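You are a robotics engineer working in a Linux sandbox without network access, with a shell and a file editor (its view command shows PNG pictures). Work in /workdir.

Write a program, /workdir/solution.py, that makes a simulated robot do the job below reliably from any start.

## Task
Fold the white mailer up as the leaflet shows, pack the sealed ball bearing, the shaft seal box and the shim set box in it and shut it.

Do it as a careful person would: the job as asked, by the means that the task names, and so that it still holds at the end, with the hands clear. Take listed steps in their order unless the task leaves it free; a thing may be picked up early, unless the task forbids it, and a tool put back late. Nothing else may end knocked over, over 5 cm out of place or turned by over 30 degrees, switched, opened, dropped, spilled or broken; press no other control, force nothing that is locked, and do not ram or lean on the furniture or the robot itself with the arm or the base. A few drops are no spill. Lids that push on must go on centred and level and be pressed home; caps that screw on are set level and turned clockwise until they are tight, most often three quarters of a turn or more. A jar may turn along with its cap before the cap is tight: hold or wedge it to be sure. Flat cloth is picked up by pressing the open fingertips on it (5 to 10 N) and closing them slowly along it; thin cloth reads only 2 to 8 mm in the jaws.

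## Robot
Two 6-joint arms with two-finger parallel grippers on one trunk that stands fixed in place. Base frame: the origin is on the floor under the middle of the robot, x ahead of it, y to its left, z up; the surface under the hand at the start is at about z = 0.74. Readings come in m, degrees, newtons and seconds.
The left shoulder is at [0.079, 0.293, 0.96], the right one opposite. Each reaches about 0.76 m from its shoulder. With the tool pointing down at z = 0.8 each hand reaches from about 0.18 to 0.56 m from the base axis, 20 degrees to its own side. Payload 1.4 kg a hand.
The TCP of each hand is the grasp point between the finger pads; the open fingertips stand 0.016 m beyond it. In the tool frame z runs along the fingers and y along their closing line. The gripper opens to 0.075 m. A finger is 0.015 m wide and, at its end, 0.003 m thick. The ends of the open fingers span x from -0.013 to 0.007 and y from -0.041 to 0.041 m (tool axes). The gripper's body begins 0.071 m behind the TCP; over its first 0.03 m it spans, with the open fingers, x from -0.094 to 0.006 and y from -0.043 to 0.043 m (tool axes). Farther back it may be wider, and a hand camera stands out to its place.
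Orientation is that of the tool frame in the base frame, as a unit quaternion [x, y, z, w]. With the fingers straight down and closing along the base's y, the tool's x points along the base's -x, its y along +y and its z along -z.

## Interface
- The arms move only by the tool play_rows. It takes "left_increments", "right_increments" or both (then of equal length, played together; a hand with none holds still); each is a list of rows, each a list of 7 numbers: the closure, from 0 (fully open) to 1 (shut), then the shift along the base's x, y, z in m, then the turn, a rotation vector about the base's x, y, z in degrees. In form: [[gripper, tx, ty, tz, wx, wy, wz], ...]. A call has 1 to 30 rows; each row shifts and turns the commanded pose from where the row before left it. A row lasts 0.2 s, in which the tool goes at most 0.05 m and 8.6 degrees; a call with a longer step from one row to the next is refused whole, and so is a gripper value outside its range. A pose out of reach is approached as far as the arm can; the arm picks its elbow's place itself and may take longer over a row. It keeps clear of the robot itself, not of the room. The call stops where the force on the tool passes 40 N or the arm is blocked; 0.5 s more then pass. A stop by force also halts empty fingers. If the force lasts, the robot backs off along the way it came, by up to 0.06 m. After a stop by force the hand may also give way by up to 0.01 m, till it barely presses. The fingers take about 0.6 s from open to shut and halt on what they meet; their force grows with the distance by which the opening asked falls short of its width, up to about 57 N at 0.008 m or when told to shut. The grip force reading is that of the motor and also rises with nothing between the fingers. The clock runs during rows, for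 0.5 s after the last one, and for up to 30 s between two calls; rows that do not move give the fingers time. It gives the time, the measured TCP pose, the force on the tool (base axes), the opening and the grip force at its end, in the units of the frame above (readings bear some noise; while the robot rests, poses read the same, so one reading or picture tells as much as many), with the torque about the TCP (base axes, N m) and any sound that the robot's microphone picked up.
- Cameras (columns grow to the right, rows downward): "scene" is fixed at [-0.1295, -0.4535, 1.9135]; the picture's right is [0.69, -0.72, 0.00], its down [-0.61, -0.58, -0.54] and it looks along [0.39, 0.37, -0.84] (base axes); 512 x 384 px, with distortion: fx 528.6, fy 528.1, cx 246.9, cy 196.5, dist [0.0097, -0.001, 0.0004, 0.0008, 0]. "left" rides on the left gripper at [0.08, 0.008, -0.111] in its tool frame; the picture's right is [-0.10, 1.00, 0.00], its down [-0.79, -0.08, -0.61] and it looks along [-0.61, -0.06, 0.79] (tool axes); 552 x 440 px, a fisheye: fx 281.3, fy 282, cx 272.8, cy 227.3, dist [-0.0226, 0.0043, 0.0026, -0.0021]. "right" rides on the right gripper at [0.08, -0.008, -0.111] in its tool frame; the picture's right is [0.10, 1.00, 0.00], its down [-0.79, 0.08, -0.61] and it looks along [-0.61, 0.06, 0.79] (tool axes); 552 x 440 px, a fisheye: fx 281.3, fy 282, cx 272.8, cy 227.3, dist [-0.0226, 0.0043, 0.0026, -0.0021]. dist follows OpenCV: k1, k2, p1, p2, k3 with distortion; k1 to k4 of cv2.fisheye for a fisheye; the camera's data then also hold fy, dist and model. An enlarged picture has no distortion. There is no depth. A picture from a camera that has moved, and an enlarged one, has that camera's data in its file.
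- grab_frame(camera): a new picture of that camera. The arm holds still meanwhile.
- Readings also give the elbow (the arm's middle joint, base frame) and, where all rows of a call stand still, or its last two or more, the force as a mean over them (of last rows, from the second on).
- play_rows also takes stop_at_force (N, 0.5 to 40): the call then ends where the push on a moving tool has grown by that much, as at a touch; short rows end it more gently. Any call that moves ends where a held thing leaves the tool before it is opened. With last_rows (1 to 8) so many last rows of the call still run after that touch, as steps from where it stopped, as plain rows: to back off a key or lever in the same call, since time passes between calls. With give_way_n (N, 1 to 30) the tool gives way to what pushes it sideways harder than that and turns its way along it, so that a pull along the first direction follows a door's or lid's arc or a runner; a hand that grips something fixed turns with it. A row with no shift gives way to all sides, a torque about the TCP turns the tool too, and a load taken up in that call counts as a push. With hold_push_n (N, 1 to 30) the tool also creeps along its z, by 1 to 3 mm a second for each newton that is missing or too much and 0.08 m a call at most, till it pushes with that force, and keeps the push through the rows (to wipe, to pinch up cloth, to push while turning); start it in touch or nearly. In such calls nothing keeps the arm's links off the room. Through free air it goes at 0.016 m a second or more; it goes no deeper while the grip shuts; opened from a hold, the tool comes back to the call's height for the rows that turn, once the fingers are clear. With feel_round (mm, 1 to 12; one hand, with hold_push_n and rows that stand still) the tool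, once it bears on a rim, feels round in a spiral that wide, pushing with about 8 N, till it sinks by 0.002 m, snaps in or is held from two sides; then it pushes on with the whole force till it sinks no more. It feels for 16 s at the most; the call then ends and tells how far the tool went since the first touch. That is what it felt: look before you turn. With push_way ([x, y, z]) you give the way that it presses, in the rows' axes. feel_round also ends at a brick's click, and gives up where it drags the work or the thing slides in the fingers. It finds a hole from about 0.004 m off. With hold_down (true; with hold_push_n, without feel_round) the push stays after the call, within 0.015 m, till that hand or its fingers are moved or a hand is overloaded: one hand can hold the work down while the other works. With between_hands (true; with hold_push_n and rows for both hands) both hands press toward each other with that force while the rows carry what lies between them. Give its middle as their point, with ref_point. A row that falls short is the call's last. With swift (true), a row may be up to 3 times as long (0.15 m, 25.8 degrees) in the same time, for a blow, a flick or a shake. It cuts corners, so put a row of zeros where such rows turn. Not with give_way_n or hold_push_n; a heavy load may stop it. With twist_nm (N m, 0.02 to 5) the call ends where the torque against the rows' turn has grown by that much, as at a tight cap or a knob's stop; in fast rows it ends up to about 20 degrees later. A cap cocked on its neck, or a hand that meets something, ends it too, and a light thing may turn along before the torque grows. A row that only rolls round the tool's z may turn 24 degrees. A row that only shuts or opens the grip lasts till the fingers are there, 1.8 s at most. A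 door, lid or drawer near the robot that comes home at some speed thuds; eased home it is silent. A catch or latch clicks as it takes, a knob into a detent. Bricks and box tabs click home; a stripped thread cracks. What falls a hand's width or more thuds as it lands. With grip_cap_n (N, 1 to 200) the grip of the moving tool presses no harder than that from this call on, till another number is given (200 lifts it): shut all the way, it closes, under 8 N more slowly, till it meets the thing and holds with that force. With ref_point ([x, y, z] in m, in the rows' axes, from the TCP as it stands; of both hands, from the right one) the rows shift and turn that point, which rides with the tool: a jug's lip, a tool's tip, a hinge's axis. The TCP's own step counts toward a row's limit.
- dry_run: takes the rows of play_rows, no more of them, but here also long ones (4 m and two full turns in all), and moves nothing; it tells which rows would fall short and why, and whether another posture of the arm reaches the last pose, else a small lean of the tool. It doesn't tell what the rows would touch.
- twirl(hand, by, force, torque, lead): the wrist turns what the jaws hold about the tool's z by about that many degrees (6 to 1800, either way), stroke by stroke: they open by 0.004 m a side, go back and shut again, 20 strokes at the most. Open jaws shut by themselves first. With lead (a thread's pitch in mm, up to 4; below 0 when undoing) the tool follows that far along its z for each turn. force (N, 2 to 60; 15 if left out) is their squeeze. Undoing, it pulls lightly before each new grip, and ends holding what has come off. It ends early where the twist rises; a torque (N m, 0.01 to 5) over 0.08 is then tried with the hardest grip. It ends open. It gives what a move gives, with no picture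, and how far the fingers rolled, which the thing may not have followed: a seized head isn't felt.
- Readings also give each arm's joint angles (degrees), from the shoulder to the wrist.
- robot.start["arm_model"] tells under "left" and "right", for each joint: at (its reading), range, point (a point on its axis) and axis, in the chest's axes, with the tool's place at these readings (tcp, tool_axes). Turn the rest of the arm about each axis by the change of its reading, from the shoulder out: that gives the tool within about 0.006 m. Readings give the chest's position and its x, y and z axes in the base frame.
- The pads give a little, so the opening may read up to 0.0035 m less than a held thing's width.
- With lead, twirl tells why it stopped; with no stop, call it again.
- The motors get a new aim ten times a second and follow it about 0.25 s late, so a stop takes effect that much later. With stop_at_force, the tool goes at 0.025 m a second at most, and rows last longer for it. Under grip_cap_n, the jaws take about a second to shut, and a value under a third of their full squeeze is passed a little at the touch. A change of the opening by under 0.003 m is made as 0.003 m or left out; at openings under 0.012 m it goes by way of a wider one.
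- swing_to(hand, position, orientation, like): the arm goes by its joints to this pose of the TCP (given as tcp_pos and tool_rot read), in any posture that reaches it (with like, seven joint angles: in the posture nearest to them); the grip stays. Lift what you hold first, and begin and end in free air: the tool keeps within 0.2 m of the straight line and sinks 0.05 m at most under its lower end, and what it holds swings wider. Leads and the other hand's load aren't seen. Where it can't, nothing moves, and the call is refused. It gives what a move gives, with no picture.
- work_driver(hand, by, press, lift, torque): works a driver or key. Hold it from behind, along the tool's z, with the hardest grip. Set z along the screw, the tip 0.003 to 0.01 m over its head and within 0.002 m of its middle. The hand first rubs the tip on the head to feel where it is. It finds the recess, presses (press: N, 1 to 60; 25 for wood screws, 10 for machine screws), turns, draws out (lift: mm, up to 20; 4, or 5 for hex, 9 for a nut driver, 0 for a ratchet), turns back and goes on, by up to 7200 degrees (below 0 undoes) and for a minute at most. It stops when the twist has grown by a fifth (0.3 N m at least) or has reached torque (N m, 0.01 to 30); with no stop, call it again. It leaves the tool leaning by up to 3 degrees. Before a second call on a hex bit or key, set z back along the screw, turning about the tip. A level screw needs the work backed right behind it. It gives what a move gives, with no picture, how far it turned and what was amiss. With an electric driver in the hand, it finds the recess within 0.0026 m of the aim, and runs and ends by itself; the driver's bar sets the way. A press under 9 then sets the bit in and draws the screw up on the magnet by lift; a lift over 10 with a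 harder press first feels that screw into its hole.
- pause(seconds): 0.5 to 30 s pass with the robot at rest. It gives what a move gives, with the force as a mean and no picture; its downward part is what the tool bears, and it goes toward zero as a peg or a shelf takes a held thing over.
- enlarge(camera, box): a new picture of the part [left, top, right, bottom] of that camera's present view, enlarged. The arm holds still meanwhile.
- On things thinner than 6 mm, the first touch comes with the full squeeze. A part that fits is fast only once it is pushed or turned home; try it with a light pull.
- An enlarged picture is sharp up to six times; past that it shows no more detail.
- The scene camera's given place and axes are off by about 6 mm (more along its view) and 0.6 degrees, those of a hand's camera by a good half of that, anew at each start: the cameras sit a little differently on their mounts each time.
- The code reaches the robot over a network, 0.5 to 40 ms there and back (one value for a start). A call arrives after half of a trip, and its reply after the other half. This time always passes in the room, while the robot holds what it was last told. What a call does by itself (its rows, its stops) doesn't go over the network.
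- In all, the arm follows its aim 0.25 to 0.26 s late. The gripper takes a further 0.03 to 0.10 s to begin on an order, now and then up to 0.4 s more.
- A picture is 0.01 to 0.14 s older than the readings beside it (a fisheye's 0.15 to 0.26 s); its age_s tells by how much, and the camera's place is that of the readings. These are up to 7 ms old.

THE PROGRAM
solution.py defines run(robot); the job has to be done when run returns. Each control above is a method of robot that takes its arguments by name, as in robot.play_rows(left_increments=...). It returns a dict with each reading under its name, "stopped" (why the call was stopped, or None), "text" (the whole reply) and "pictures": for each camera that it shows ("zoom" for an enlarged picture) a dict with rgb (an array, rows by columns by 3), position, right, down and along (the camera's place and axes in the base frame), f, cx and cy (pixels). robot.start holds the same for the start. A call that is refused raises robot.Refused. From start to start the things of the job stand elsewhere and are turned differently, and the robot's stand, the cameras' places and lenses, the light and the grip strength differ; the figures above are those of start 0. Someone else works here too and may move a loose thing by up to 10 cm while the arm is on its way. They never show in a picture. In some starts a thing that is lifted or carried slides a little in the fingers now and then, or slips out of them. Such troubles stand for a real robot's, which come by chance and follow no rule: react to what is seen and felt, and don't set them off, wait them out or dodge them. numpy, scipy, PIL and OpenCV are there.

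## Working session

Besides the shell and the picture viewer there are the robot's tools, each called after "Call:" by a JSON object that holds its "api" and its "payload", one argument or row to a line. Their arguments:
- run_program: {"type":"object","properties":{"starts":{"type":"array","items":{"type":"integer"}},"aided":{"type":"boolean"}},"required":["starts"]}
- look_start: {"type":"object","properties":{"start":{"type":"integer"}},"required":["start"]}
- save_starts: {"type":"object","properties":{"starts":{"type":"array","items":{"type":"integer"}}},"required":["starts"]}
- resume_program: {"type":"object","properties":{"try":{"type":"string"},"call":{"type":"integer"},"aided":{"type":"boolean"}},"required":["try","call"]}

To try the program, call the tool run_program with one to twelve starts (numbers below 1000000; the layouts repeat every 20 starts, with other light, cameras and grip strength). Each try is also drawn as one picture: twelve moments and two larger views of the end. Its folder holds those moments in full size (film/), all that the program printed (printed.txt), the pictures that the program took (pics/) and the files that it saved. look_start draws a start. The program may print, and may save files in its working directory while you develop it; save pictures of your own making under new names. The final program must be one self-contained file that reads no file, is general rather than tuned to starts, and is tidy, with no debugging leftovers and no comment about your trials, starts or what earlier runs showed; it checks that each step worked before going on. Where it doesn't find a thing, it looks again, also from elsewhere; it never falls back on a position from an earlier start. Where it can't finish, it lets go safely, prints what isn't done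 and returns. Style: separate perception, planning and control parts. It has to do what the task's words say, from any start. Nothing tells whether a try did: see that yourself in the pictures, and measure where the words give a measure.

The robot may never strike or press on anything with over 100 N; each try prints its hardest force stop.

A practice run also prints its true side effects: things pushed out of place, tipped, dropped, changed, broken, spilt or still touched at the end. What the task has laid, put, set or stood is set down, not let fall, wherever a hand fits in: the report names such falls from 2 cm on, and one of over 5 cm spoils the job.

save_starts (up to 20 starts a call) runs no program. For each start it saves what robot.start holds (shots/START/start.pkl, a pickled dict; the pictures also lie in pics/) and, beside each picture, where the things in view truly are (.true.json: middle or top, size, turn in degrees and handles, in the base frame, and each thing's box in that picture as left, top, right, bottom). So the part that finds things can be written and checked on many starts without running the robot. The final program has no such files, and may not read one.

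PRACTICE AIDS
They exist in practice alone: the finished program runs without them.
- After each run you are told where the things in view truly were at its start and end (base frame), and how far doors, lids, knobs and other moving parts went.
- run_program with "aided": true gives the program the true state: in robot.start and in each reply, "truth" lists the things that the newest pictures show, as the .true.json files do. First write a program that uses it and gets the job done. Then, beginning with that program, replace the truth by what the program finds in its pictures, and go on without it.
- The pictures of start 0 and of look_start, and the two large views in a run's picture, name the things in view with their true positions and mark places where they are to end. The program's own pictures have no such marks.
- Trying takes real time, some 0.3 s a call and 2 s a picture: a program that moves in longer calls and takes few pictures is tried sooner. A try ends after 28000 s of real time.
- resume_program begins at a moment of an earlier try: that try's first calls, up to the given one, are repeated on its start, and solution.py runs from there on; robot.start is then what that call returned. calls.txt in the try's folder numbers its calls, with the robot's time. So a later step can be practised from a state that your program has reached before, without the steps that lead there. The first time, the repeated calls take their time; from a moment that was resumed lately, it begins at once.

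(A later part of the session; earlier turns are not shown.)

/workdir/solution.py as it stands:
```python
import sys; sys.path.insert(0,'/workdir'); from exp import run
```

```bash
cd /workdir && cat src/d_arms.py src/e_eyes.py
```

```text
# ======================================================================================
# Control
# ======================================================================================


class Trouble(Exception):
    """A step that did not work and cannot be mended."""


class Arm:
    """What one arm is asked to do, and the corrections that make it do so."""

    def __init__(self, hand, start):
        self.hand = hand
        self.chain = Chain(start["arm_model"][hand], np.array(start["chest position"]))
        self.errors = Errors(self.chain)
        self.gap = OPEN
        self.lost = False
        self.restart(start)

    def restart(self, reply):
        """Takes up the arm where it stands."""
        self.q = read_joints(reply, self.hand)
        self.command = read_pose(reply, self.hand)
        self.side = np.zeros(6)
        self.trim = np.zeros(6)
        self.load = NO_LOAD
        self.trail = []

    def true_pose(self, q):
        return self.errors.true_pose(q, self.chain.sag(q, self.load))

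    def joints_for(self, goal, near, load=NO_LOAD):
        return self.errors.joints_for(goal, near, self.chain.sag(near, load))

    def give(self, load):
        """How far a load would move the free hand."""
        jac = self.chain.jacobian(self.q)[1]
        return jac[:3] @ (jac.T @ load * (1 / STIFFNESS + FLEX))

    def step_to(self, q, load):
        """The commands that bring the joints to q against their friction, with a load on the tool."""
        side = np.clip(self.side + (q - self.q) / np.radians(0.15), -1, 1)
        self.trim = self.trim * (1 - abs(side - self.side) / 3)
        self.q, self.load, self.side = q, load, side
        weight, work = self.chain.torques(q, load)
        aim = q + (FRICTION + GEAR_FRICTION * abs(weight - work)) * side - DROOP * weight + self.trim + work / STIFFNESS
        goal = self.chain.forward(np.clip(aim, self.chain.limits[:, 0] + 0.01, self.chain.limits[:, 1] - 0.01))
        distance, angle = apart(self.command, goal)
        count = int(max(distance / 0.048, angle / 8.4)) + 1
        start, rows = self.command, []
        for i in range(count):
            aim = blend(start, goal, (i + 1) / count)
            turn = np.degrees(log_rot(aim[:3, :3] @ self.command[:3, :3].T))
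            rows.append([np.clip(1 - self.gap / OPEN, 0, 1), *(aim[:3, 3] - self.command[:3, 3]), *turn])
            self.command = aim
            self.trail.append((aim, q, load, self.gap))
        return rows

    def rows_for(self, ways):
        rows = []
        for way in ways:
            start, q, gap, load = self.true_pose(self.q), self.q, self.gap, self.load
            goal = start if way.pose is None else way.pose
            new_gap = gap if way.gap is None else way.gap
            new_load = load if way.load is None else way.load
            distance, angle = apart(start, goal)
            count = int(np.ceil(max(distance / (way.step * MM), angle / 6.5, way.rows, 1) - 0.05))
            if way.free:
                end = self.joints_for(goal, self.seed_for(goal))[0]
                count = max(count, int(np.ceil(abs(end - q).max() / np.radians(6.5))))
            for i in range(1, count + 1):
                t = i / count
                self.gap = gap + (new_gap - gap) * t
                share = load + (new_load - load) * t
                if way.free:
                    self.trim = self.trim * (1 - t)
                    joints = q + (end - q) * t
                else:
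                    joints = self.joints_for(blend(start, goal, t), self.q, share)[0]
                rows += self.step_to(joints, share)
        return rows

    def retrace(self, trail):
        """The rows that take up the rest of a path that was cut short."""
        rows = []
        for _, q, load, self.gap in trail:
            rows += self.step_to(q, load)
        return rows

    def strain(self, goal):
        """How ill a pose suits the arm: out of reach, near a joint's end, or with the camera at the robot's plank."""
        q, miss = self.joints_for(goal, self.seed_for(goal))
        room = np.degrees(np.minimum(q - self.chain.limits[:, 0], self.chain.limits[:, 1] - q))
        plank = apply(goal, [[0.096, 0, -0.124], [-0.094, 0, -0.088]])[:, 0].min() < 0.18
        stretch = np.maximum(0, 1 - room[2] / 35)
        return miss / MM + np.maximum(0, 1 - room / 15).sum() + stretch + abs(q[5]) / 10 + 10 * plank

    def seed_for(self, goal):
        """The posture from which the goal is reached best."""
        seeds = [np.r_[self.chain.home[:5], roll] for roll in np.radians([-80, 0, 80])]
        return min((self.chain.solve(goal, seed) for seed in seeds), key=lambda found: round(found[1], 4))[0]


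class Arms:
    """Moves both arms along paths of true poses."""

    def __init__(self, robot):
        self.robot = robot
        self.reply = robot.start
        self.clicks = 0
        self.arm = {hand: Arm(hand, robot.start) for hand in HANDS}

    def where(self, hand):
        return self.arm[hand].true_pose(read_joints(self.reply, hand))

    def aim(self, hand):
        return self.arm[hand].true_pose(self.arm[hand].q)

    def opening(self, hand):
        return self.reply[hand + "_gripper_width"] / MM

    def move(self, paths, **options):
        """Plays a list of ways for each hand, both at once."""
        return self.play({hand: self.arm[hand].rows_for(ways) for hand, ways in paths.items()}, **options)

    def play(self, rows, carrying=False, **options):
        """Plays rows, and tells whether all of them ran. Unless a part is carried, card may leave the jaws on the way."""
        count = max(len(part) for part in rows.values())
        trails = {hand: self.arm[hand].trail[-len(part):] for hand, part in rows.items()}
        for hand, part in rows.items():
            self.arm[hand].trail = []
            part += [[part[-1][0], 0, 0, 0, 0, 0, 0]] * (count - len(part))
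        for first in range(0, count, 30):
            chunk = {hand + "_increments": [[float(x) for x in row] for row in part[first:first + 30]]
                     for hand, part in rows.items()}
            self.reply = self.robot.play_rows(**chunk, **options)
            self.clicks += str(self.reply.get("heard")).count("click")
            short = re.search(r"out of reach.*?row (\d+)", self.reply["text"])
            if not short and not self.reply["stopped"]:
                continue
            row = short or re.search(r"row (\d+)", self.reply["text"])
            done = first + (int(row[1]) if row else 30)
            for hand, arm in self.arm.items():
                if not short:
                    arm.restart(self.reply)
                elif hand in trails:
                    arm.command, arm.q, arm.load, arm.gap = trails[hand][min(done, len(trails[hand])) - 1]
                arm.lost |= not short or hand in trails
            if carrying or "left the tool" not in (self.reply["stopped"] or ""):
                return False
            return self.play({hand: self.arm[hand].retrace(trail[min(done, len(trail) - 1):])
                              for hand, trail in trails.items()}, **options)
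        return True

    def follow(self, hand, ways, chunk=3, hold=0, stray=np.inf):
        """Plays a path against creases in short calls, and holds its end for some seconds.

        While the hand lags, the planned load is scaled up and the aim runs ahead; far behind, the path waits."""
        effort, lead, ahead = 1.0, 0.0, Z
        places = [apply(p, np.array(TIP) * MM) for p in [self.aim(hand)] + [way.pose for way in ways]]
        legs = []
        for way, step in zip(ways, np.diff(places, axis=0)):
            ahead = unit(step) if np.linalg.norm(step) > 0.5 * MM else ahead
            legs.append((way, ahead))
        parts = [legs[i:i + chunk] for i in range(0, len(legs), chunk)]
        for part in parts + [[(ways[-1]._replace(rows=7), ahead)]] * round(hold / 2):
            for _ in range(4):
                aims = [way._replace(pose=pose(place=lead * MM * ahead) @ way.pose, load=way.load * effort) for way, ahead in part]
                if not self.move({hand: aims}):
                    return False
                way, ahead = part[-1]
                miss = apply(way.pose - self.where(hand), np.array(TIP) * MM) / MM
                lag = miss @ ahead
                if -miss @ unit(way.load[:3] + 1e-6 * Z) > stray:
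                    return False
                swing = 0.3 * self.arm[hand].give(way.load) @ ahead / MM
                gain = 0.6 * lag / (swing ** 2 + 3 ** 2)
                effort = np.clip(effort + gain * 0.3 * swing, 0.5, 2.2)
                lead = np.clip(lead + gain * 3 ** 2, -10, 12)
                part = [(way._replace(rows=2), ahead)]
                if lag < 9:
                    break
            else:
                return False
        return True

    def resume(self, hand):
        """Makes the command of a free hand known again after a call was cut short."""
        arm = self.arm[hand]
        if not arm.lost:
            return
        standing = self.reply
        self.reply = self.robot.swing_to(hand=hand, position=standing[hand + "_tcp_pos"],
                                         orientation=standing[hand + "_tool_rot"], like=standing[hand + "_joint angles"])
        arm.restart(standing)
        arm.lost = False

    def settle(self, *hands, within=1.5):
        """Trims the joints of free hands till they stand where they are meant to."""
        for _ in range(3):
            rows = {}
            for hand in hands:
                arm = self.arm[hand]
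                if np.linalg.norm(apply(self.where(hand) - self.aim(hand), np.array(TIP) * MM)) < within * MM:
                    continue
                miss = arm.q - read_joints(self.reply, hand)
                off = abs(miss) >= np.radians(0.17)
                pulling = np.sign(miss) * arm.side > 0.99
                arm.trim = arm.trim + np.where(off, miss * np.where(pulling, 0.9, 0.3), 0)
                arm.side = np.where(off, np.sign(miss), arm.side)
                rows[hand] = arm.step_to(arm.q, arm.load) + arm.step_to(arm.q, arm.load)
            if not rows:
                return
            self.play(rows)

    def wait(self, seconds):
        self.reply = self.robot.pause(seconds=seconds)




class Eyes:
    """What is known of the mailer, kept up to date with the hand cameras."""

    def __init__(self, arms):
        self.arms = arms
        self.white = {}
        self.frame = None
        self.angles = {name: 0.0 for name in PANELS if name != "floor"}
        self.sightings = []
        self.tips = {hand: ([], []) for hand in HANDS}
        self.lens = {}
        self.parts = {}

    def view(self, hand):
        """A new picture, placed where the camera truly is."""
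        picture = self.arms.robot.grab_frame(camera=hand)["pictures"][hand]
        arm, q = self.arms.arm[hand], read_joints(self.arms.reply, hand)
        self.white.setdefault(hand, white_of(picture))
        mount = inverse(arm.chain.forward(q)) @ camera_pose(picture)
        self.lens[hand] = View(picture, mount, self.white[hand])
        return self.lens[hand].placed(arm.true_pose(q) @ mount @ arm.errors.camera)

    def sight_blank(self, hand):
        """Notes where a camera sees the flat blank and its own fingertips."""
        view, arm, q = self.view(hand), self.arms.arm[hand], read_joints(self.arms.reply, hand)
        for found, near in zip(self.tips[hand], self.lens[hand].project(APEXES)):
            found.append(find_tip(view, near))
        guess, share = find_blank(view, TABLE)
        best = max((fit([view], frame, {}, {}, (0.01, 0.01), (20, 4), (30, 20, 14, 9, 5, 3, 2))
                    for frame in (guess, self.frame) if frame is not None), key=lambda found: found.matched)
        if best.matched > 90 and best.spread[3:6].max() < 2.5:
            blank = inverse(best.views[0].place) @ best.frame
            self.sightings.append(Sighting(hand, q, arm.chain.sag(q), self.lens[hand].place, blank))
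            self.frame = view.place @ blank if self.frame is None else self.frame

    def calibrate(self):
        """Corrects both arms by the sightings so far, and tells whether these agree."""
        tips = {hand: (self.lens[hand], [np.median([p for p in found if p is not None] or [[np.nan] * 2], 0)
                                         for found in self.tips[hand]]) for hand in HANDS}
        chains = {hand: arm.chain for hand, arm in self.arms.arm.items()}
        errors, self.frame, scatter = calibrate(chains, self.sightings, tips, self.frame)
        for hand in HANDS:
            self.arms.arm[hand].errors = errors[hand]
        return scatter < 2 and all(sum(s.hand == hand for s in self.sightings) >= 5 for hand in HANDS)

    def look(self, expect, hands=HANDS):
        """Updates the mailer's pose and angles from new pictures, and tells whether they showed it.

        expect holds the angles that the last step should have left; each is checked against all others."""
        views = [self.view(hand) for hand in hands]
        angles = {**self.angles, **expect}
        sprung = [name for name, angle in angles.items() if angle not in (0, 90)]
        doubts = {**dict.fromkeys(sprung, 3), **dict.fromkeys(expect, 8)}
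        found = fit(views, self.frame, angles, doubts)
        for name in expect:
            choices = [found.angles[name], *range(min(expect[name] - 40, -15), max(expect[name] + 40, 15), 3)]
            scores = [support(found, name, angle) for angle in choices]
            if max(scores) > 1.2 * scores[0] + 5:
                found = fit(views, found.frame, {**found.angles, name: choices[np.argmax(scores)]}, doubts)
        self.last = found
        if found.matched < 150 or found.spread[:2].max() > 2.5:
            return False
        self.frame, self.angles = found.frame, found.angles
        return True

    def sight(self, part, view, floor=TABLE):
        """Notes where a part lies if a picture shows all of it, and tells whether it does."""
        place, score = find_part(view, part, floor)
        if score > 0.72:
            self.parts[part] = place
        return score > 0.72

    def in_box(self, part):
        """Whether the last look showed the colour of a part inside the mailer."""
        u, v = np.meshgrid(np.arange(-56, 57, 2), np.arange(-86, 87, 2))
        points = apply(self.frame, np.stack([u, v, np.full(u.shape, CARD + part.size[2])], -1) * MM)
        return sum(read_at(view.tinted(part.colour), view.project(points)).sum() for view in self.last.views) > 25
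```

```bash
cd /workdir && cat src/f_job.py exp.py
```

```text
PARK = {hand: Station(np.eye(4), hand).pose(tool(30, 10), [330, -240, 960]) for hand in HANDS}
SLANT = tool(90, 30)
SET_TIME = 6
NIP = 15
HIGH = 170


class Job:
    """The steps of the job."""

    def __init__(self, arms, eyes):
        self.arms = arms
        self.eyes = eyes

    def station(self, hand):
        return Station(self.eyes.frame, hand)

    def route(self, hand, way, height=105):
        """The ways up from where the hand is, across above that height (mm) and down to a pose."""
        level = TABLE + height * MM
        up, over = self.arms.aim(hand).copy(), way.pose.copy()
        for p in (up, over):
            p[2, 3] += max(0, level - apply(p, np.array(TIP) * MM)[2])
        ease = [Way(pose(place=[0, 0, min(rest, over[2, 3] - way.pose[2, 3])]) @ way.pose, step=step)
                for rest, step in ((0.025, 25), (0.008, 10), (0, 4))]
        return [Way(up, load=NO_LOAD), Way(over, gap=way.gap, free=True, step=40), *ease, Way(rows=2)]

    def go(self, ways, height=105):
        """Brings free hands to the ends of these ways."""
        self.arms.move({hand: self.route(hand, way, height) for hand, way in ways.items()})
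        self.arms.settle(*ways)

    def park(self, *hands):
        self.arms.move({hand: self.route(hand, Way(PARK[hand])) for hand in hands})
        for hand in hands:
            self.arms.resume(hand)

    def hold(self, hand, u, v, rot=SLANT, force=18, brace=0 * Z, other=None, height=105, z=CARD):
        """Presses the card down with one hand, while the other goes to its own start."""
        above, press = self.station(hand).hold(u, v, rot, force, brace, z)
        self.go({hand: above, **({OTHER[hand]: other} if other else {})}, height)
        self.arms.move({hand: press})

    def let_go(self, *hands):
        lifted = {hand: pose(place=[0, 0, 0.015]) @ self.arms.aim(hand) for hand in hands}
        self.arms.move({hand: [Way(load=NO_LOAD, rows=3), Way(lifted[hand], step=8)] for hand in hands})

    def pry(self, hand, plan):
        """Pries a flat panel up. A finger that has lost the edge shoots ahead, and tries again."""
        beside, bear, rise, off = plan
        for _ in range(4):
            self.arms.move({hand: bear})
            if self.arms.follow(hand, rise, stray=12):
                return self.arms.move({hand: off})
            self.arms.move({hand: [Way(pose(place=[0, 0, 0.02]) @ self.arms.aim(hand), load=NO_LOAD, rows=3)]})
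            self.go({hand: beside}, 30)
        raise Trouble("a panel would not lift")

    def survey(self):
        """Finds the blank, and looks at it from several sides to learn the arms' errors."""
        for rot, place in SURVEY:
            shift = pose(place=[0, 0 if self.eyes.frame is None else 0.6 * self.eyes.frame[1, 3], 0])
            self.arms.move({hand: [Way(Station(shift, hand).pose(rot, place), gap=OPEN, free=True, step=40), Way(rows=3)]
                            for hand in HANDS})
            for hand in HANDS:
                self.arms.resume(hand)
                self.eyes.sight_blank(hand)
        if self.eyes.frame is None or not self.eyes.calibrate():
            raise Trouble("the blank was not seen well enough")

    def inspect(self, expect={}):
        """Looks at the mailer with both hands."""
        vantage = VANTAGE if self.eyes.angles["right outer wall"] < 45 else LID_VANTAGE
        self.arms.move({hand: self.route(hand, self.station(hand).way(*vantage, gap=OPEN)) for hand in HANDS})
        for hand in HANDS:
            self.arms.resume(hand)
        if not self.eyes.look(expect):
            raise Trouble("the mailer was lost from sight")

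    def raise_wing(self):
        pry, under, over, away = self.station("right").wing_lift()
        self.hold("left", 185, -60, tool(90, 38, 10), 17, 2.5 * V, pry[0], 60)
        self.pry("right", pry)
        self.arms.move({"right": under})
        self.arms.follow("right", over)
        self.arms.move({"right": away})
        self.let_go("left")
        self.inspect({"right lid wing": 52})

    def fold_back_wall(self):
        hand = "right"
        reach, over, back, away = self.station(hand).back_fold(self.eyes.angles["right lid wing"])
        self.hold("left", -18, -45, tool(90, 30, 10), other=reach[0], height=60)
        self.arms.move({hand: reach[1:]})
        self.arms.settle(hand)
        self.arms.move({hand: [Way(gap=0, rows=3)]})
        self.arms.follow(hand, over, hold=SET_TIME)
        self.arms.move({hand: back})
        self.arms.move({hand: away})
        self.let_go("left")
        self.inspect({"back wall": 77, "lid": -60, "right lid wing": 42, "left back ear": -10, "right back ear": -10})

    def drag(self, goal, u=-10, v=140):
        """Slides the blank to a pose under a fingertip of each hand."""
        start, rot = self.eyes.frame, tool(-20, 0, 0)
        holds = {hand: self.station(hand).hold(u, -v, rot, 5) for hand in HANDS}
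        self.go({hand: holds[hand][0] for hand in HANDS})
        self.arms.move({hand: holds[hand][1] for hand in HANDS})
        distance, angle = apart(start, goal)
        shares = spaced(0, 1, 1 / max(3, distance / 0.012, angle / 3))
        self.arms.move({hand: slide(hand, [blend(start, goal, t) for t in (0, *shares)], u, -v, rot, 5) for hand in HANDS})
        self.let_go(*HANDS)
        self.eyes.frame = goal
        self.inspect()

    def start_front_wall(self, hand="right"):
        above, stand, nip, roll, off = self.station(hand).front_start()
        self.park(OTHER[hand])
        self.go({hand: above}, 60)
        self.arms.move({hand: stand})
        self.arms.move({hand: nip}, grip_cap_n=NIP)
        self.arms.move({hand: roll})
        self.arms.move({hand: off})
        self.inspect({"front wall": 19})

    def fold_front_wall(self, hand="right"):
        under, over, away = self.station(hand).front_lift()
        self.hold(OTHER[hand], 20, -50, tool(90, 36), 23, -1.5 * U, under[0], 60)
        self.arms.move({hand: under[1:]}, grip_cap_n=200)
        self.arms.follow(hand, over, hold=SET_TIME)
        self.arms.move({hand: away})
        self.let_go(OTHER[hand])
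        self.inspect({"front wall": 85, "left front ear": -10, "right front ear": -10})

    def fold_ears(self, hand):
        self.hold(OTHER[hand], 0, -195, tool(-10), 10)
        for wall in ("front", "back"):
            angles = self.eyes.angles
            reach, pinch, over, away = self.station(hand).ear_twist(wall, angles[wall + " wall"], angles[f"{hand} {wall} ear"])
            self.go({hand: reach[0]}, 85)
            self.arms.move({hand: reach[1:]})
            self.arms.move({hand: [pinch]})
            self.arms.follow(hand, over, 8, 2)
            self.arms.move({hand: away})
        self.let_go(OTHER[hand])
        self.inspect({f"{hand} {wall} ear": 85 for wall in ("front", "back")})

    def roll_side(self, hand):
        other, angles = OTHER[hand], self.eyes.angles
        pry, under, rise, sink, home = self.station(hand).side_roll()
        self.hold(other, 0, -45, SLANT, 20, 2.5 * V, pry[0])
        self.pry(hand, pry)
        self.arms.move({hand: under})
        self.arms.follow(hand, rise)
        self.let_go(other)
        reach, draw, away = self.station(other).steady(angles["back wall"], angles[other + " back ear"])
        first = angles[other + " outer wall"] < 45
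        if first:
            self.go({other: reach[0]}, 85)
            self.arms.move({other: reach[1:] + draw})
        self.arms.follow(hand, sink)
        self.arms.move({hand: home})
        self.lock_side(hand)
        if first:
            self.arms.move({other: away})
        self.press_side(hand, first)

    def lock_side(self, hand):
        for squeeze in (7.5, 10, 7.5, 13):
            clicks = self.arms.clicks
            tip = apply(inverse(self.eyes.frame) @ self.arms.where(hand), np.array(TIP) * MM)
            self.eyes.frame = self.eyes.frame @ pose(place=[0, tip[1] - SIGN[hand] * 95 * MM, 0])
            rise, shut, stroke = self.station(hand).side_lock(squeeze)
            self.arms.move({hand: rise})
            self.arms.move({hand: shut}, grip_cap_n=squeeze)
            self.arms.move({hand: stroke})
            if self.arms.clicks > clicks:
                return
        raise Trouble("the tabs of a side wall would not click home")

    def press_side(self, hand, first):
        out, above, press = self.station(hand).side_press()
        self.arms.move({hand: out})
        self.park(OTHER[hand])
        self.go({hand: above}, 80)
        self.arms.move({hand: press}, grip_cap_n=200)
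        self.let_go(hand)
        self.eyes.angles.update({f"{hand} {part}": 90 for part in ("outer wall", "wall top", "inner wall", "front ear", "back ear")})
        self.inspect({"front wall": 89, "back wall": 89})

    def hold_rim(self, hand, other, height):
        self.hold(hand, -45, -84, tool(0, 55), 12, other=other, height=height, z=RIM - 2)

    def search(self, part):
        """Looks over the table with both hands till one sees the part."""
        for rot, place in SEARCH:
            self.arms.move({hand: self.route(hand, Station(np.eye(4), hand).way(rot, place, gap=OPEN), HIGH) for hand in HANDS})
            for hand in HANDS:
                self.arms.resume(hand)
            if any(self.eyes.sight(part, self.eyes.view(hand)) for hand in (part.hand, OTHER[part.hand])):
                return
        raise Trouble(f"the {part.name} is nowhere to be seen")

    def holds(self, part):
        return abs(self.arms.opening(part.hand) - part.size[1] + 1) < 5

    def pick(self, part):
        """Takes a part up, after a last look from right above it, and tells the grasp and its lean."""
        hand, arm = part.hand, self.arms.arm[part.hand]
        for _ in range(6):
            if part not in self.eyes.parts:
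                self.search(part)
            self.park(OTHER[hand])
            place = self.eyes.parts.pop(part)
            guess, lean = min(grasps(part, place), key=lambda found: arm.strain(found[0]) + found[1] / 100)
            self.go({hand: Way(raised(guess, 55), gap=OPEN)}, HIGH)
            if not self.eyes.sight(part, self.eyes.view(hand)):
                continue
            grasp = min((found[0] for found in grasps(part, self.eyes.parts[part])), key=lambda p: apart(p, guess)[1])
            if apart(grasp, guess)[0] > 20 * MM or apart(grasp, guess)[1] > 15:
                continue
            self.arms.move({hand: [Way(raised(grasp, 22), step=12), Way(grasp, step=6), Way(rows=2)]})
            self.arms.settle(hand, within=2)
            self.arms.move({hand: [Way(gap=0), Way(rows=6)]}, grip_cap_n=part.squeeze)
            if self.holds(part) and self.arms.move({hand: [Way(raised(grasp, CARRY), step=10)]}, carrying=True) and self.holds(part):
                return grasp, lean
            self.arms.move({hand: [Way(gap=OPEN, rows=3), Way(raised(grasp, 55))]})
            self.arms.resume(hand)
        raise Trouble(f"the {part.name} could not be picked up")

    def pack(self, part):
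        """Sets a part down in the box. One that slips out on the way is looked for and taken again."""
        hand = part.hand
        for _ in range(4):
            over, down, up = self.station(hand).set_down(part, *self.pick(part))
            if self.arms.move({hand: over}, carrying=True) and self.holds(part):
                self.arms.settle(hand, within=2)
                self.arms.move({hand: down}, carrying=True)
                self.arms.move({hand: [Way(gap=part.size[1] + 8), Way(rows=3), up]})
            self.inspect()
            if self.eyes.in_box(part):
                return
        raise Trouble(f"the {part.name} could not be packed")

    def twist_wing(self, hand):
        reach, pinch, over, away = self.station(hand).wing_twist(self.eyes.angles, self.eyes.angles[hand + " lid wing"])
        self.park(OTHER[hand])
        self.go({hand: reach[0]}, HIGH)
        self.arms.move({hand: reach[1:]}, grip_cap_n=200)
        self.arms.move({hand: [pinch]})
        self.arms.move({hand: over})
        self.arms.wait(SET_TIME)
        self.arms.move({hand: away})
        self.inspect({hand + " lid wing": 78, "lid": -60})

    def twist_tuck(self, hand="right"):
        beyond, draw, pinch, over, up, away = self.station(hand).tuck_twist(self.eyes.angles)
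        self.hold_rim(OTHER[hand], beyond, HIGH)
        self.arms.move({hand: draw})
        self.arms.move({hand: [pinch]}, grip_cap_n=200)
        self.arms.move({hand: over + [Way(rows=5)]})
        self.arms.move({hand: up + [Way(rows=10)]})
        self.arms.move({hand: away})
        self.let_go(OTHER[hand])
        self.inspect({"lid": -10, "tuck": 60})

    def shut(self, hand="right"):
        other, angles = OTHER[hand], self.eyes.angles
        beyond, draw = self.station(hand).lid_draw(angles["back wall"] + angles["lid"])
        bend, enter, press = self.station(hand).lid_tuck(angles["tuck"])
        self.hold_rim(other, beyond, 240)
        self.arms.follow(hand, draw, 5)
        self.let_go(other)
        self.arms.move({other: [self.station(other).way(*SIDE_VANTAGE, gap=OPEN)]})
        for part in (bend[:1], bend[1:4], bend[4:7], bend[7:10], bend[10:], enter[:3], enter[3:], press[:1], press[1:5], press[5:-1], press[-1:]):
            self.arms.move({hand: part})
        self.arms.wait(SET_TIME)
        self.let_go(hand)
        self.inspect({"lid": 89, "tuck": 90})
from lab import *
def stages(L):
    J=L.job
    return ([] if L.tap.sim else [('survey',J.survey),('drag0',lambda:J.drag(pose(place=[.325,0,.74])))])+[('wing',J.raise_wing),('back',J.fold_back_wall),('drag',lambda:J.drag(pose(place=[.372,0,.74]))),('nip',J.start_front_wall),('front',J.fold_front_wall),
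            ('earsR',J.fold_ears,'right'),('earsL',J.fold_ears,'left'),('rollL',J.roll_side,'left'),('rollR',J.roll_side,'right'),
            ('shim',J.pack,PARTS[0]),('seal',J.pack,PARTS[1]),('bearing',J.pack,PARTS[2]),('wingL',J.twist_wing,'left'),('wingR',J.twist_wing,'right'),('tuck',J.twist_tuck),('shut',J.shut)]
UPTO='shut'; WATCH=dict(tuck='other',shut='other')
OK=dict(nip=lambda a:a['front wall']>12,wing=lambda a:a['right lid wing']>35,back=lambda a:a['back wall']>65,front=lambda a:a['front wall']>65,
        earsR=lambda a:min(a['right front ear'],a['right back ear'])>60,earsL=lambda a:min(a['left front ear'],a['left back ear'])>60,
        rollL=lambda a:a['left inner wall']>75 and a['left wall top']>75,rollR=lambda a:a['right inner wall']>75,tuck=lambda a:a['tuck']>45)
def fix(L):
    for h in HANDS: L.arms.arm[h].lost=True; L.arms.resume(h)
def run(robot):
    L=Lab(robot)
    try:
        if L.tap.resumed: fix(L)
        for n,f,*a in stages(L):
            L.watch=WATCH.get(n); L.stage(n,f,*a)
            if n==UPTO or (n==L.done[-1] and not OK.get(n,lambda a:True)({k:t.get("now") for k,t in L.tap.truth.items()})): break
    except Trouble as e: L.tap.p('TROUBLE',e)
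    finally: L.tap.save()
ITEMS=[('sealed ball bearing',(.477,.334),0),('shaft seal box',(.584,-.193),-78),('shim set box',(.42,-.291),17)]
if __name__=='__main__':
    import sim,argparse
    p=argparse.ArgumentParser(); p.add_argument('first'); p.add_argument('last',nargs='?'); p.add_argument('-q',action='store_true'); p.add_argument('-v',default='-35,30'); a=p.parse_args()
    S=sim.Sim(pose=(.325,0,0),items=ITEMS,erected=a.first in 'shim seal bearing wingL wingR tuck shut'.split()); S.view=eval(a.v); L=Lab(S); L.draw=not a.q; L.quiet=a.q; st=stages(L); names=[s[0] for s in st]; i=names.index(a.first); j=names.index(a.last or a.first)
    if a.first=='shim':
        for n,x in zip(S.hinges,[dict(F=89,B=89,L=-63,T=0,rW=42,lW=0).get(n,90) for n in S.hinges]):
            k=S.hinges.index(n); S.d.qpos[S.ha[k]]=S.rest[k]=np.radians(x); S.anchor[k]=0; S.sg[k]=1 if x>=0 else -1; S.emax[k]=np.radians(45 if x else 6)
        S.latched={'l','r'}; S.d.joint('card').qpos[0]=.375; S.m.qpos_spring[S.ha]=S.rest; S.step(10); L.eyes.look()
    elif i:
        c,d=pickle.load(open(f'/workdir/ck/sim_{names[i-1]}.pkl','rb')); S.load(d); L.restore(c); L.eyes.look(); L.tap.angles(L.shown)
    try:
        for n,f,*k in st[i:j+1]:
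            L.stage(n,f,*k)
            if not OK.get(n,lambda a:True)(L.eyes.angles): break
    finally: L.tap.save()
```

```bash
cd /workdir && sed -n 94,118p src/c_plan.py && cat lab.py
```

```text
        off = [self.way(rot, edge(0.55 * top), point, push=2 * inward, rows=3),
               self.way(rot, edge(0.55 * top) - 14 * inward, point, load=NO_LOAD, rows=2)]
        return self.way(rot, flat - 5 * inward + 8 * Z, point, gap=gap), bear, rise, off

    def swing(self, rot, gap, hinge, inward, width, angle, effort=0, **options):
        """A finger behind a panel: the edge lies on the finger's face, from upright on its tip lies on the panel."""
        along, across = sind(angle) * Z - cosd(angle) * inward, cosd(angle) * Z + sind(angle) * inward
        place = np.array([*hinge, CARD / 2]) + width * along - CARD / 2 * across
        place += ramp(angle, (75, 10), (95, 0)) * unit(0.17 * inward - Z) - ramp(angle, (75, 0), (95, 13)) * along
        push = effort / (width * MM) * across + ramp(angle, (40, 2), (75, 0)) * inward
        return self.way(rot, place, behind(rot, gap, inward), gap=gap, **({"push": push} if effort else {}), **options)

    def wing_lift(self):
        rot, hinge, width = tool(0, 10, 20), (190, -86.8), 53.9

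        def edge(angle):
            return spot("right lid wing", {"right lid wing": angle}, 190, -86.8 - width, 0)

        def way(angle, effort=0, more=0, **options):
            return self.swing(rot, 56, hinge, V, width + more, angle, effort * crease_moment(110, angle), **options)

        under = [way(13, more=9, step=6), way(17, step=6)]
        away = [way(75, load=NO_LOAD, rows=2), way(45, step=15), way(35, more=25)]
        return self.pry(rot, 56, edge, V, 110, 42, 6), under, [way(a, 1) for a in spaced(17, 105, 7.5)], away

"""dev harness: loads src/ parts, adds truth-based eyes, logging, checkpoints"""
import sys,glob,pickle,os,time,copy,inspect
sys.path.insert(0,'/workdir')
for _f in sorted(glob.glob('/workdir/src/[a-z]_*.py')): exec(compile(open(_f).read(),_f,'exec'),globals())
import dev
np.set_printoptions(precision=0,suppress=True,linewidth=170,floatmode='fixed')
AB=lambda n:''.join(w[0] for w in n.split()).upper()
class Tap:
    """wraps the robot: counts calls, logs notes and pictures"""
    def __init__(s,robot,out=None):
        s.robot=robot; s.Refused=robot.Refused; s.start=dict(robot.start); s.n=0; s.log=[]; s.truth={}; s.sim=bool(robot.start.get('sim')); s.tag=''; s.last=s.start; s.probe=None
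        s.f=out or (sys.stdout if s.sim else open('log.txt','w')); s.resumed=s.start['time']>1 and not s.sim; s.seen={}; s.looks=[]
        s.upd(s.start)
    def p(s,*a): print(*a,file=s.f,flush=True)
    def upd(s,r):
        for t in r.get('truth') or []:
            n=t['name'].replace('white mailer ','').replace('tuck flap','tuck'); s.truth[n]=t
    def __getattr__(s,name):
        if name.startswith('__'): raise AttributeError(name)
        def call(**k):
            r=getattr(s.robot,name)(**k); s.n+=1; s.upd(r); lite={a:b for a,b in r.items() if a not in('pictures','truth')}
            if name in('grab_frame','enlarge'): s.log.append(('pic',k['camera'],dict(list(r['pictures'].values())[0]),r.get('truth'),s.last,s.tag))
            elif name!='dry_run':
                s.last=lite; s.log.append(('move',lite,name,s.tag,k,s.probe() if s.probe else None))
                note=[x for x in r['text'].split('\n') if x and not x.startswith(('left_','right_','chest','time')) and 'allow a turn' not in x and 'stops so far' not in x]
                if note or r['stopped']: s.p('  NOTE',s.n,str(note)[:200],[(a,b) for a,b in r.items() if not a.startswith(('left','right','chest','time','text','stopped','pictures','truth'))])
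            return r
        return call
    def angles(s,before=None):
        if 'white mailer' not in s.truth: return ''
        t=s.truth['white mailer']; now={AB(n):round(x['now']) for n,x in sorted(s.truth.items()) if 'now' in x}
        now['box']=f"{t['centre'][0]*1e3:.0f},{t['centre'][1]*1e3:.0f},{t['centre'][2]*1e3-741:.0f},y{(t['yaw']+270)%360-180:.0f},t{t['tilt']:.0f}"
        for n in ('sealed ball bearing','shaft seal box','shim set box'):
            if n in s.truth:
                p=apply(inverse(dev.box_frame(s.truth)),s.truth[n]['centre'])/MM
                if abs(p[0])<70 and abs(p[1])<100: now[n.split()[1]]=f"{p[0]:.0f},{p[1]:.0f},{p[2]:.0f}"
        old=before if before is not None else {}
        ch={k:v for k,v in now.items() if (v!=old.get(k) if isinstance(v,str) else abs(v-old.get(k,0))>1.5)}; old.update(ch)
        return ' '.join(f'{k}={v}' for k,v in ch.items())
    def save(s):
        if s.sim:
            ims=[]
            for l in s.log:
                if l[0]=='pic' and l[2]['rgb'] is not None: im=l[2]['rgb'].copy(); cv2.putText(im,l[5],(4,16),0,.5,(255,255,0),1); ims.append(im)
            if ims: dev.montage(ims[::max(1,-(-len(ims)//12))][-12:],4,'/workdir/tmp/a.png',.85)
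        else: pickle.dump((s.start,s.log),open('log.pkl','wb')); pickle.dump(s.looks,open('looks.pkl','wb'))
_jf=Arm.joints_for; WORST={}
def _jf2(s,*a):
    q,m=_jf(s,*a)
    if m>1.5e-3 and m>WORST.get(s.hand,(0,))[0]: WORST[s.hand]=(round(float(m),3),np.degrees(q).round().astype(int).tolist())
    return q,m
Arm.joints_for=_jf2
class TruthEyes:
    def __init__(s,tap): s.tap=tap; s.read()
    def read(s):
        s.frame=dev.box_frame(s.tap.truth); s.angles={n:s.tap.truth.get(n,{}).get('now',0.) for n in PANELS if n!='floor'}
        s.items={n:pose(rot_z(t['yaw']),t['centre']) for n,t in s.tap.truth.items() if n in('sealed ball bearing','shaft seal box','shim set box')}
    parts={}
    def view(s,h): return None
    def in_box(s,p): return True
    def sight(s,part,view,floor=TABLE):
        s.look(); P=s.items[part.name].copy(); P[2,3]=floor; s.parts[part]=P; return True
    def look(s,*a,**k):
        s.tap.upd(dict(truth=s.tap.robot.truth(),time=0)); s.read(); return True
class Lab:
    """runs stages of the Job with per-call logging"""
    def __init__(s,robot,watch=None,out=None):
        s.tap=Tap(robot,out); s.arms=Arms(s.tap); s.done=[]; s.shown={}; s.watch=watch; s.draw=False; s.quiet=False; s.name=''
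        s.no=0 if s.tap.sim else int(os.getcwd().split('start')[-1].split('_')[0])
        if s.tap.sim: FLEX[:]=0; DROOP[:]=0; robot.arms=s.arms
        s.eyes=TruthEyes(s.tap) if s.tap.sim else Eyes(s.arms); s.job=Job(s.arms,s.eyes)
        if s.tap.resumed:
            c=pickle.load(open(s.nearest(s.tap.start),'rb')); s.restore(c); s.tap.upd(s.tap.start)
        s.tap.probe=lambda:{h:{k:copy.deepcopy(v) for k,v in s.arms.arm[h].__dict__.items() if k not in('chain','trail','errors')} for h in HANDS}
        play=s.arms.play; look=s.eyes.look
        def logged(rows,**k):
            ok=play(rows,**k); fr=[f for f in inspect.stack(0) if f.filename.endswith(('_job.py','exp.py','solution.py'))]
            if not any(f.function=='settle' for f in inspect.stack(0)[:3]): s.see(f'{fr[0].function}:{fr[0].lineno}'+''.join(f" x{f.frame.f_locals['effort']:.1f}{f.frame.f_locals['lead']:+.0f}" for f in inspect.stack(0) if f.function=='follow') if fr else '',list(rows),fr[0].function if fr else '')
            return ok
        def looked(*a,**k):
            t=time.process_time(); before=(s.eyes.frame,dict(s.eyes.angles),a,k); ok=look(*a,**k); f=s.eyes.last; T=s.tap.truth
            s.tap.looks.append((s.tap.n,before,[v.place for v in f.views],{h:s.arms.arm[h].errors for h in HANDS},dict(s.eyes.white)))
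            d=inverse(dev.box_frame(T))@f.frame if 'white mailer' in T else np.eye(4)
            s.tap.p(f'  LOOK[{s.tap.n}] {ok} m{f.matched} sp{f.spread[:2].max():.1f} at {f.frame[0,3]*1e3:.0f},{f.frame[1,3]*1e3:.0f},y{heading(f.frame):.0f} off {d[0,3]*1e3:.0f},{d[1,3]*1e3:.0f},y{heading(d):.1f}',' '.join(f"{AB(n)}={x:.0f}/{T.get(n,{}).get('now',0):.0f}" for n,x in f.angles.items() if abs(x-T.get(n,{}).get('now',0))>3 or (a and n in a[0])),f'{time.process_time()-t:.1f}s')
            return ok
        s.arms.play=logged
        sight=s.eyes.sight
        def sighted(part,view,*a):
            ok=sight(part,view,*a); P,sc=find_part(view,part,*a); t=s.tap.truth.get(part.name)
            s.tap.p(f'  SIGHT[{s.tap.n}] {part.colour} {sc:.2f}',*([P[:2,3]/MM,round(heading(P)),'truth',np.array(t['centre'])/MM,t['yaw']] if P is not None and t else [])); return ok
        if not s.tap.sim: s.eyes.look=looked; s.eyes.sight=sighted
    def key(s,r): return '%.1f_%d'%(r['time'],abs(round(1e3*(r['left_tcp_pos'][0]+3*r['right_tcp_pos'][1]))))
    def nearest(s,r):
        t,k=map(float,s.key(r).split('_')); far=lambda f:(lambda a:abs(float(a[1])-t)*10+abs(float(a[2])-k))(os.path.basename(f)[:-4].split('_'))
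        return min(glob.glob(f'/workdir/ck/{s.no}_*_*.pkl'),key=lambda f:(round(far(f)/3),-os.path.getmtime(f)))
    def state(s): return dict(arms={h:{k:v for k,v in s.arms.arm[h].__dict__.items() if k!='chain'} for h in HANDS},done=list(s.done),truth=s.tap.truth,n=s.tap.n,reply=s.tap.last,eyes={} if s.tap.sim else {k:v for k,v in s.eyes.__dict__.items() if k not in('arms','look','sight','last','lens','views')},job={k:v for k,v in s.job.__dict__.items() if k not in('arms','eyes')})
    def restore(s,c):
        for h in HANDS: s.arms.arm[h].__dict__.update(c['arms'][h])
        s.done=c['done']; s.tap.truth=c['truth']; s.tap.n=s.tap.start['n0']=c['n']; s.arms.reply=c['reply']; s.eyes.__dict__.update(c.get('eyes',{})); s.job.__dict__.update(c.get('job',{}))
    def see(s,tag,hands,fn):
        s.tap.tag=tag; a=s.arms; t=lambda P:apply(inverse(s.eyes.frame)@P,np.array(TIP)*MM)/MM; moving=fn in('go','park','let_go','hold','inspect','survey')
        if s.eyes.frame is None or (fn in('survey','inspect','let_go','park') and not WORST and not s.tap.sim): return
        if s.tap.sim:
            s.tap.upd(dict(truth=s.tap.robot.truth(),time=0))
            if s.draw and not moving: s.tap.grab_frame(camera='scene')
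        elif s.watch and not moving: s.tap.grab_frame(camera={'other':OTHER[hands[0]],'own':hands[0]}.get(s.watch,s.watch))
        rep=s.tap.robot.report() if s.tap.sim else ''; i=lambda v:','.join(f'{x:.0f}' for x in v+.001)
        line=f"[{s.tap.n}] {tag.split(':')[-1] if not moving else fn} "+' '.join(f"{h[0]}({i(t(a.where(h)))}) e({i(t(a.where(h))-t(a.aim(h)))}) w{a.opening(h):.0f}" for h in hands)+' '+s.tap.angles(s.shown)+' '+rep+(f' REACH {WORST}' if WORST else '')
        if not s.quiet or WORST or 'WARN' in rep: s.tap.p(line)
        WORST.clear()
    def stage(s,name,fn,*a):
        if name in s.done: return
        s.tap.p('--',name); fn(*a); s.done.append(name); s.tap.tag=name+' end'; s.tap.sim and s.eyes.look(); os.makedirs('/workdir/ck',exist_ok=True)
        if not s.tap.sim:
            s.arms.wait(.5); pickle.dump(s.state(),open(f"/workdir/ck/{s.no}_{s.key(s.arms.reply)}.pkl",'wb'))
        else: pickle.dump((s.state(),s.tap.robot.snap()),open(f'/workdir/ck/sim_{name}.pkl','wb'))
        s.tap.p(f'== {name} done: call {s.tap.n} t={s.arms.reply["time"]:.0f}',s.tap.angles())
```

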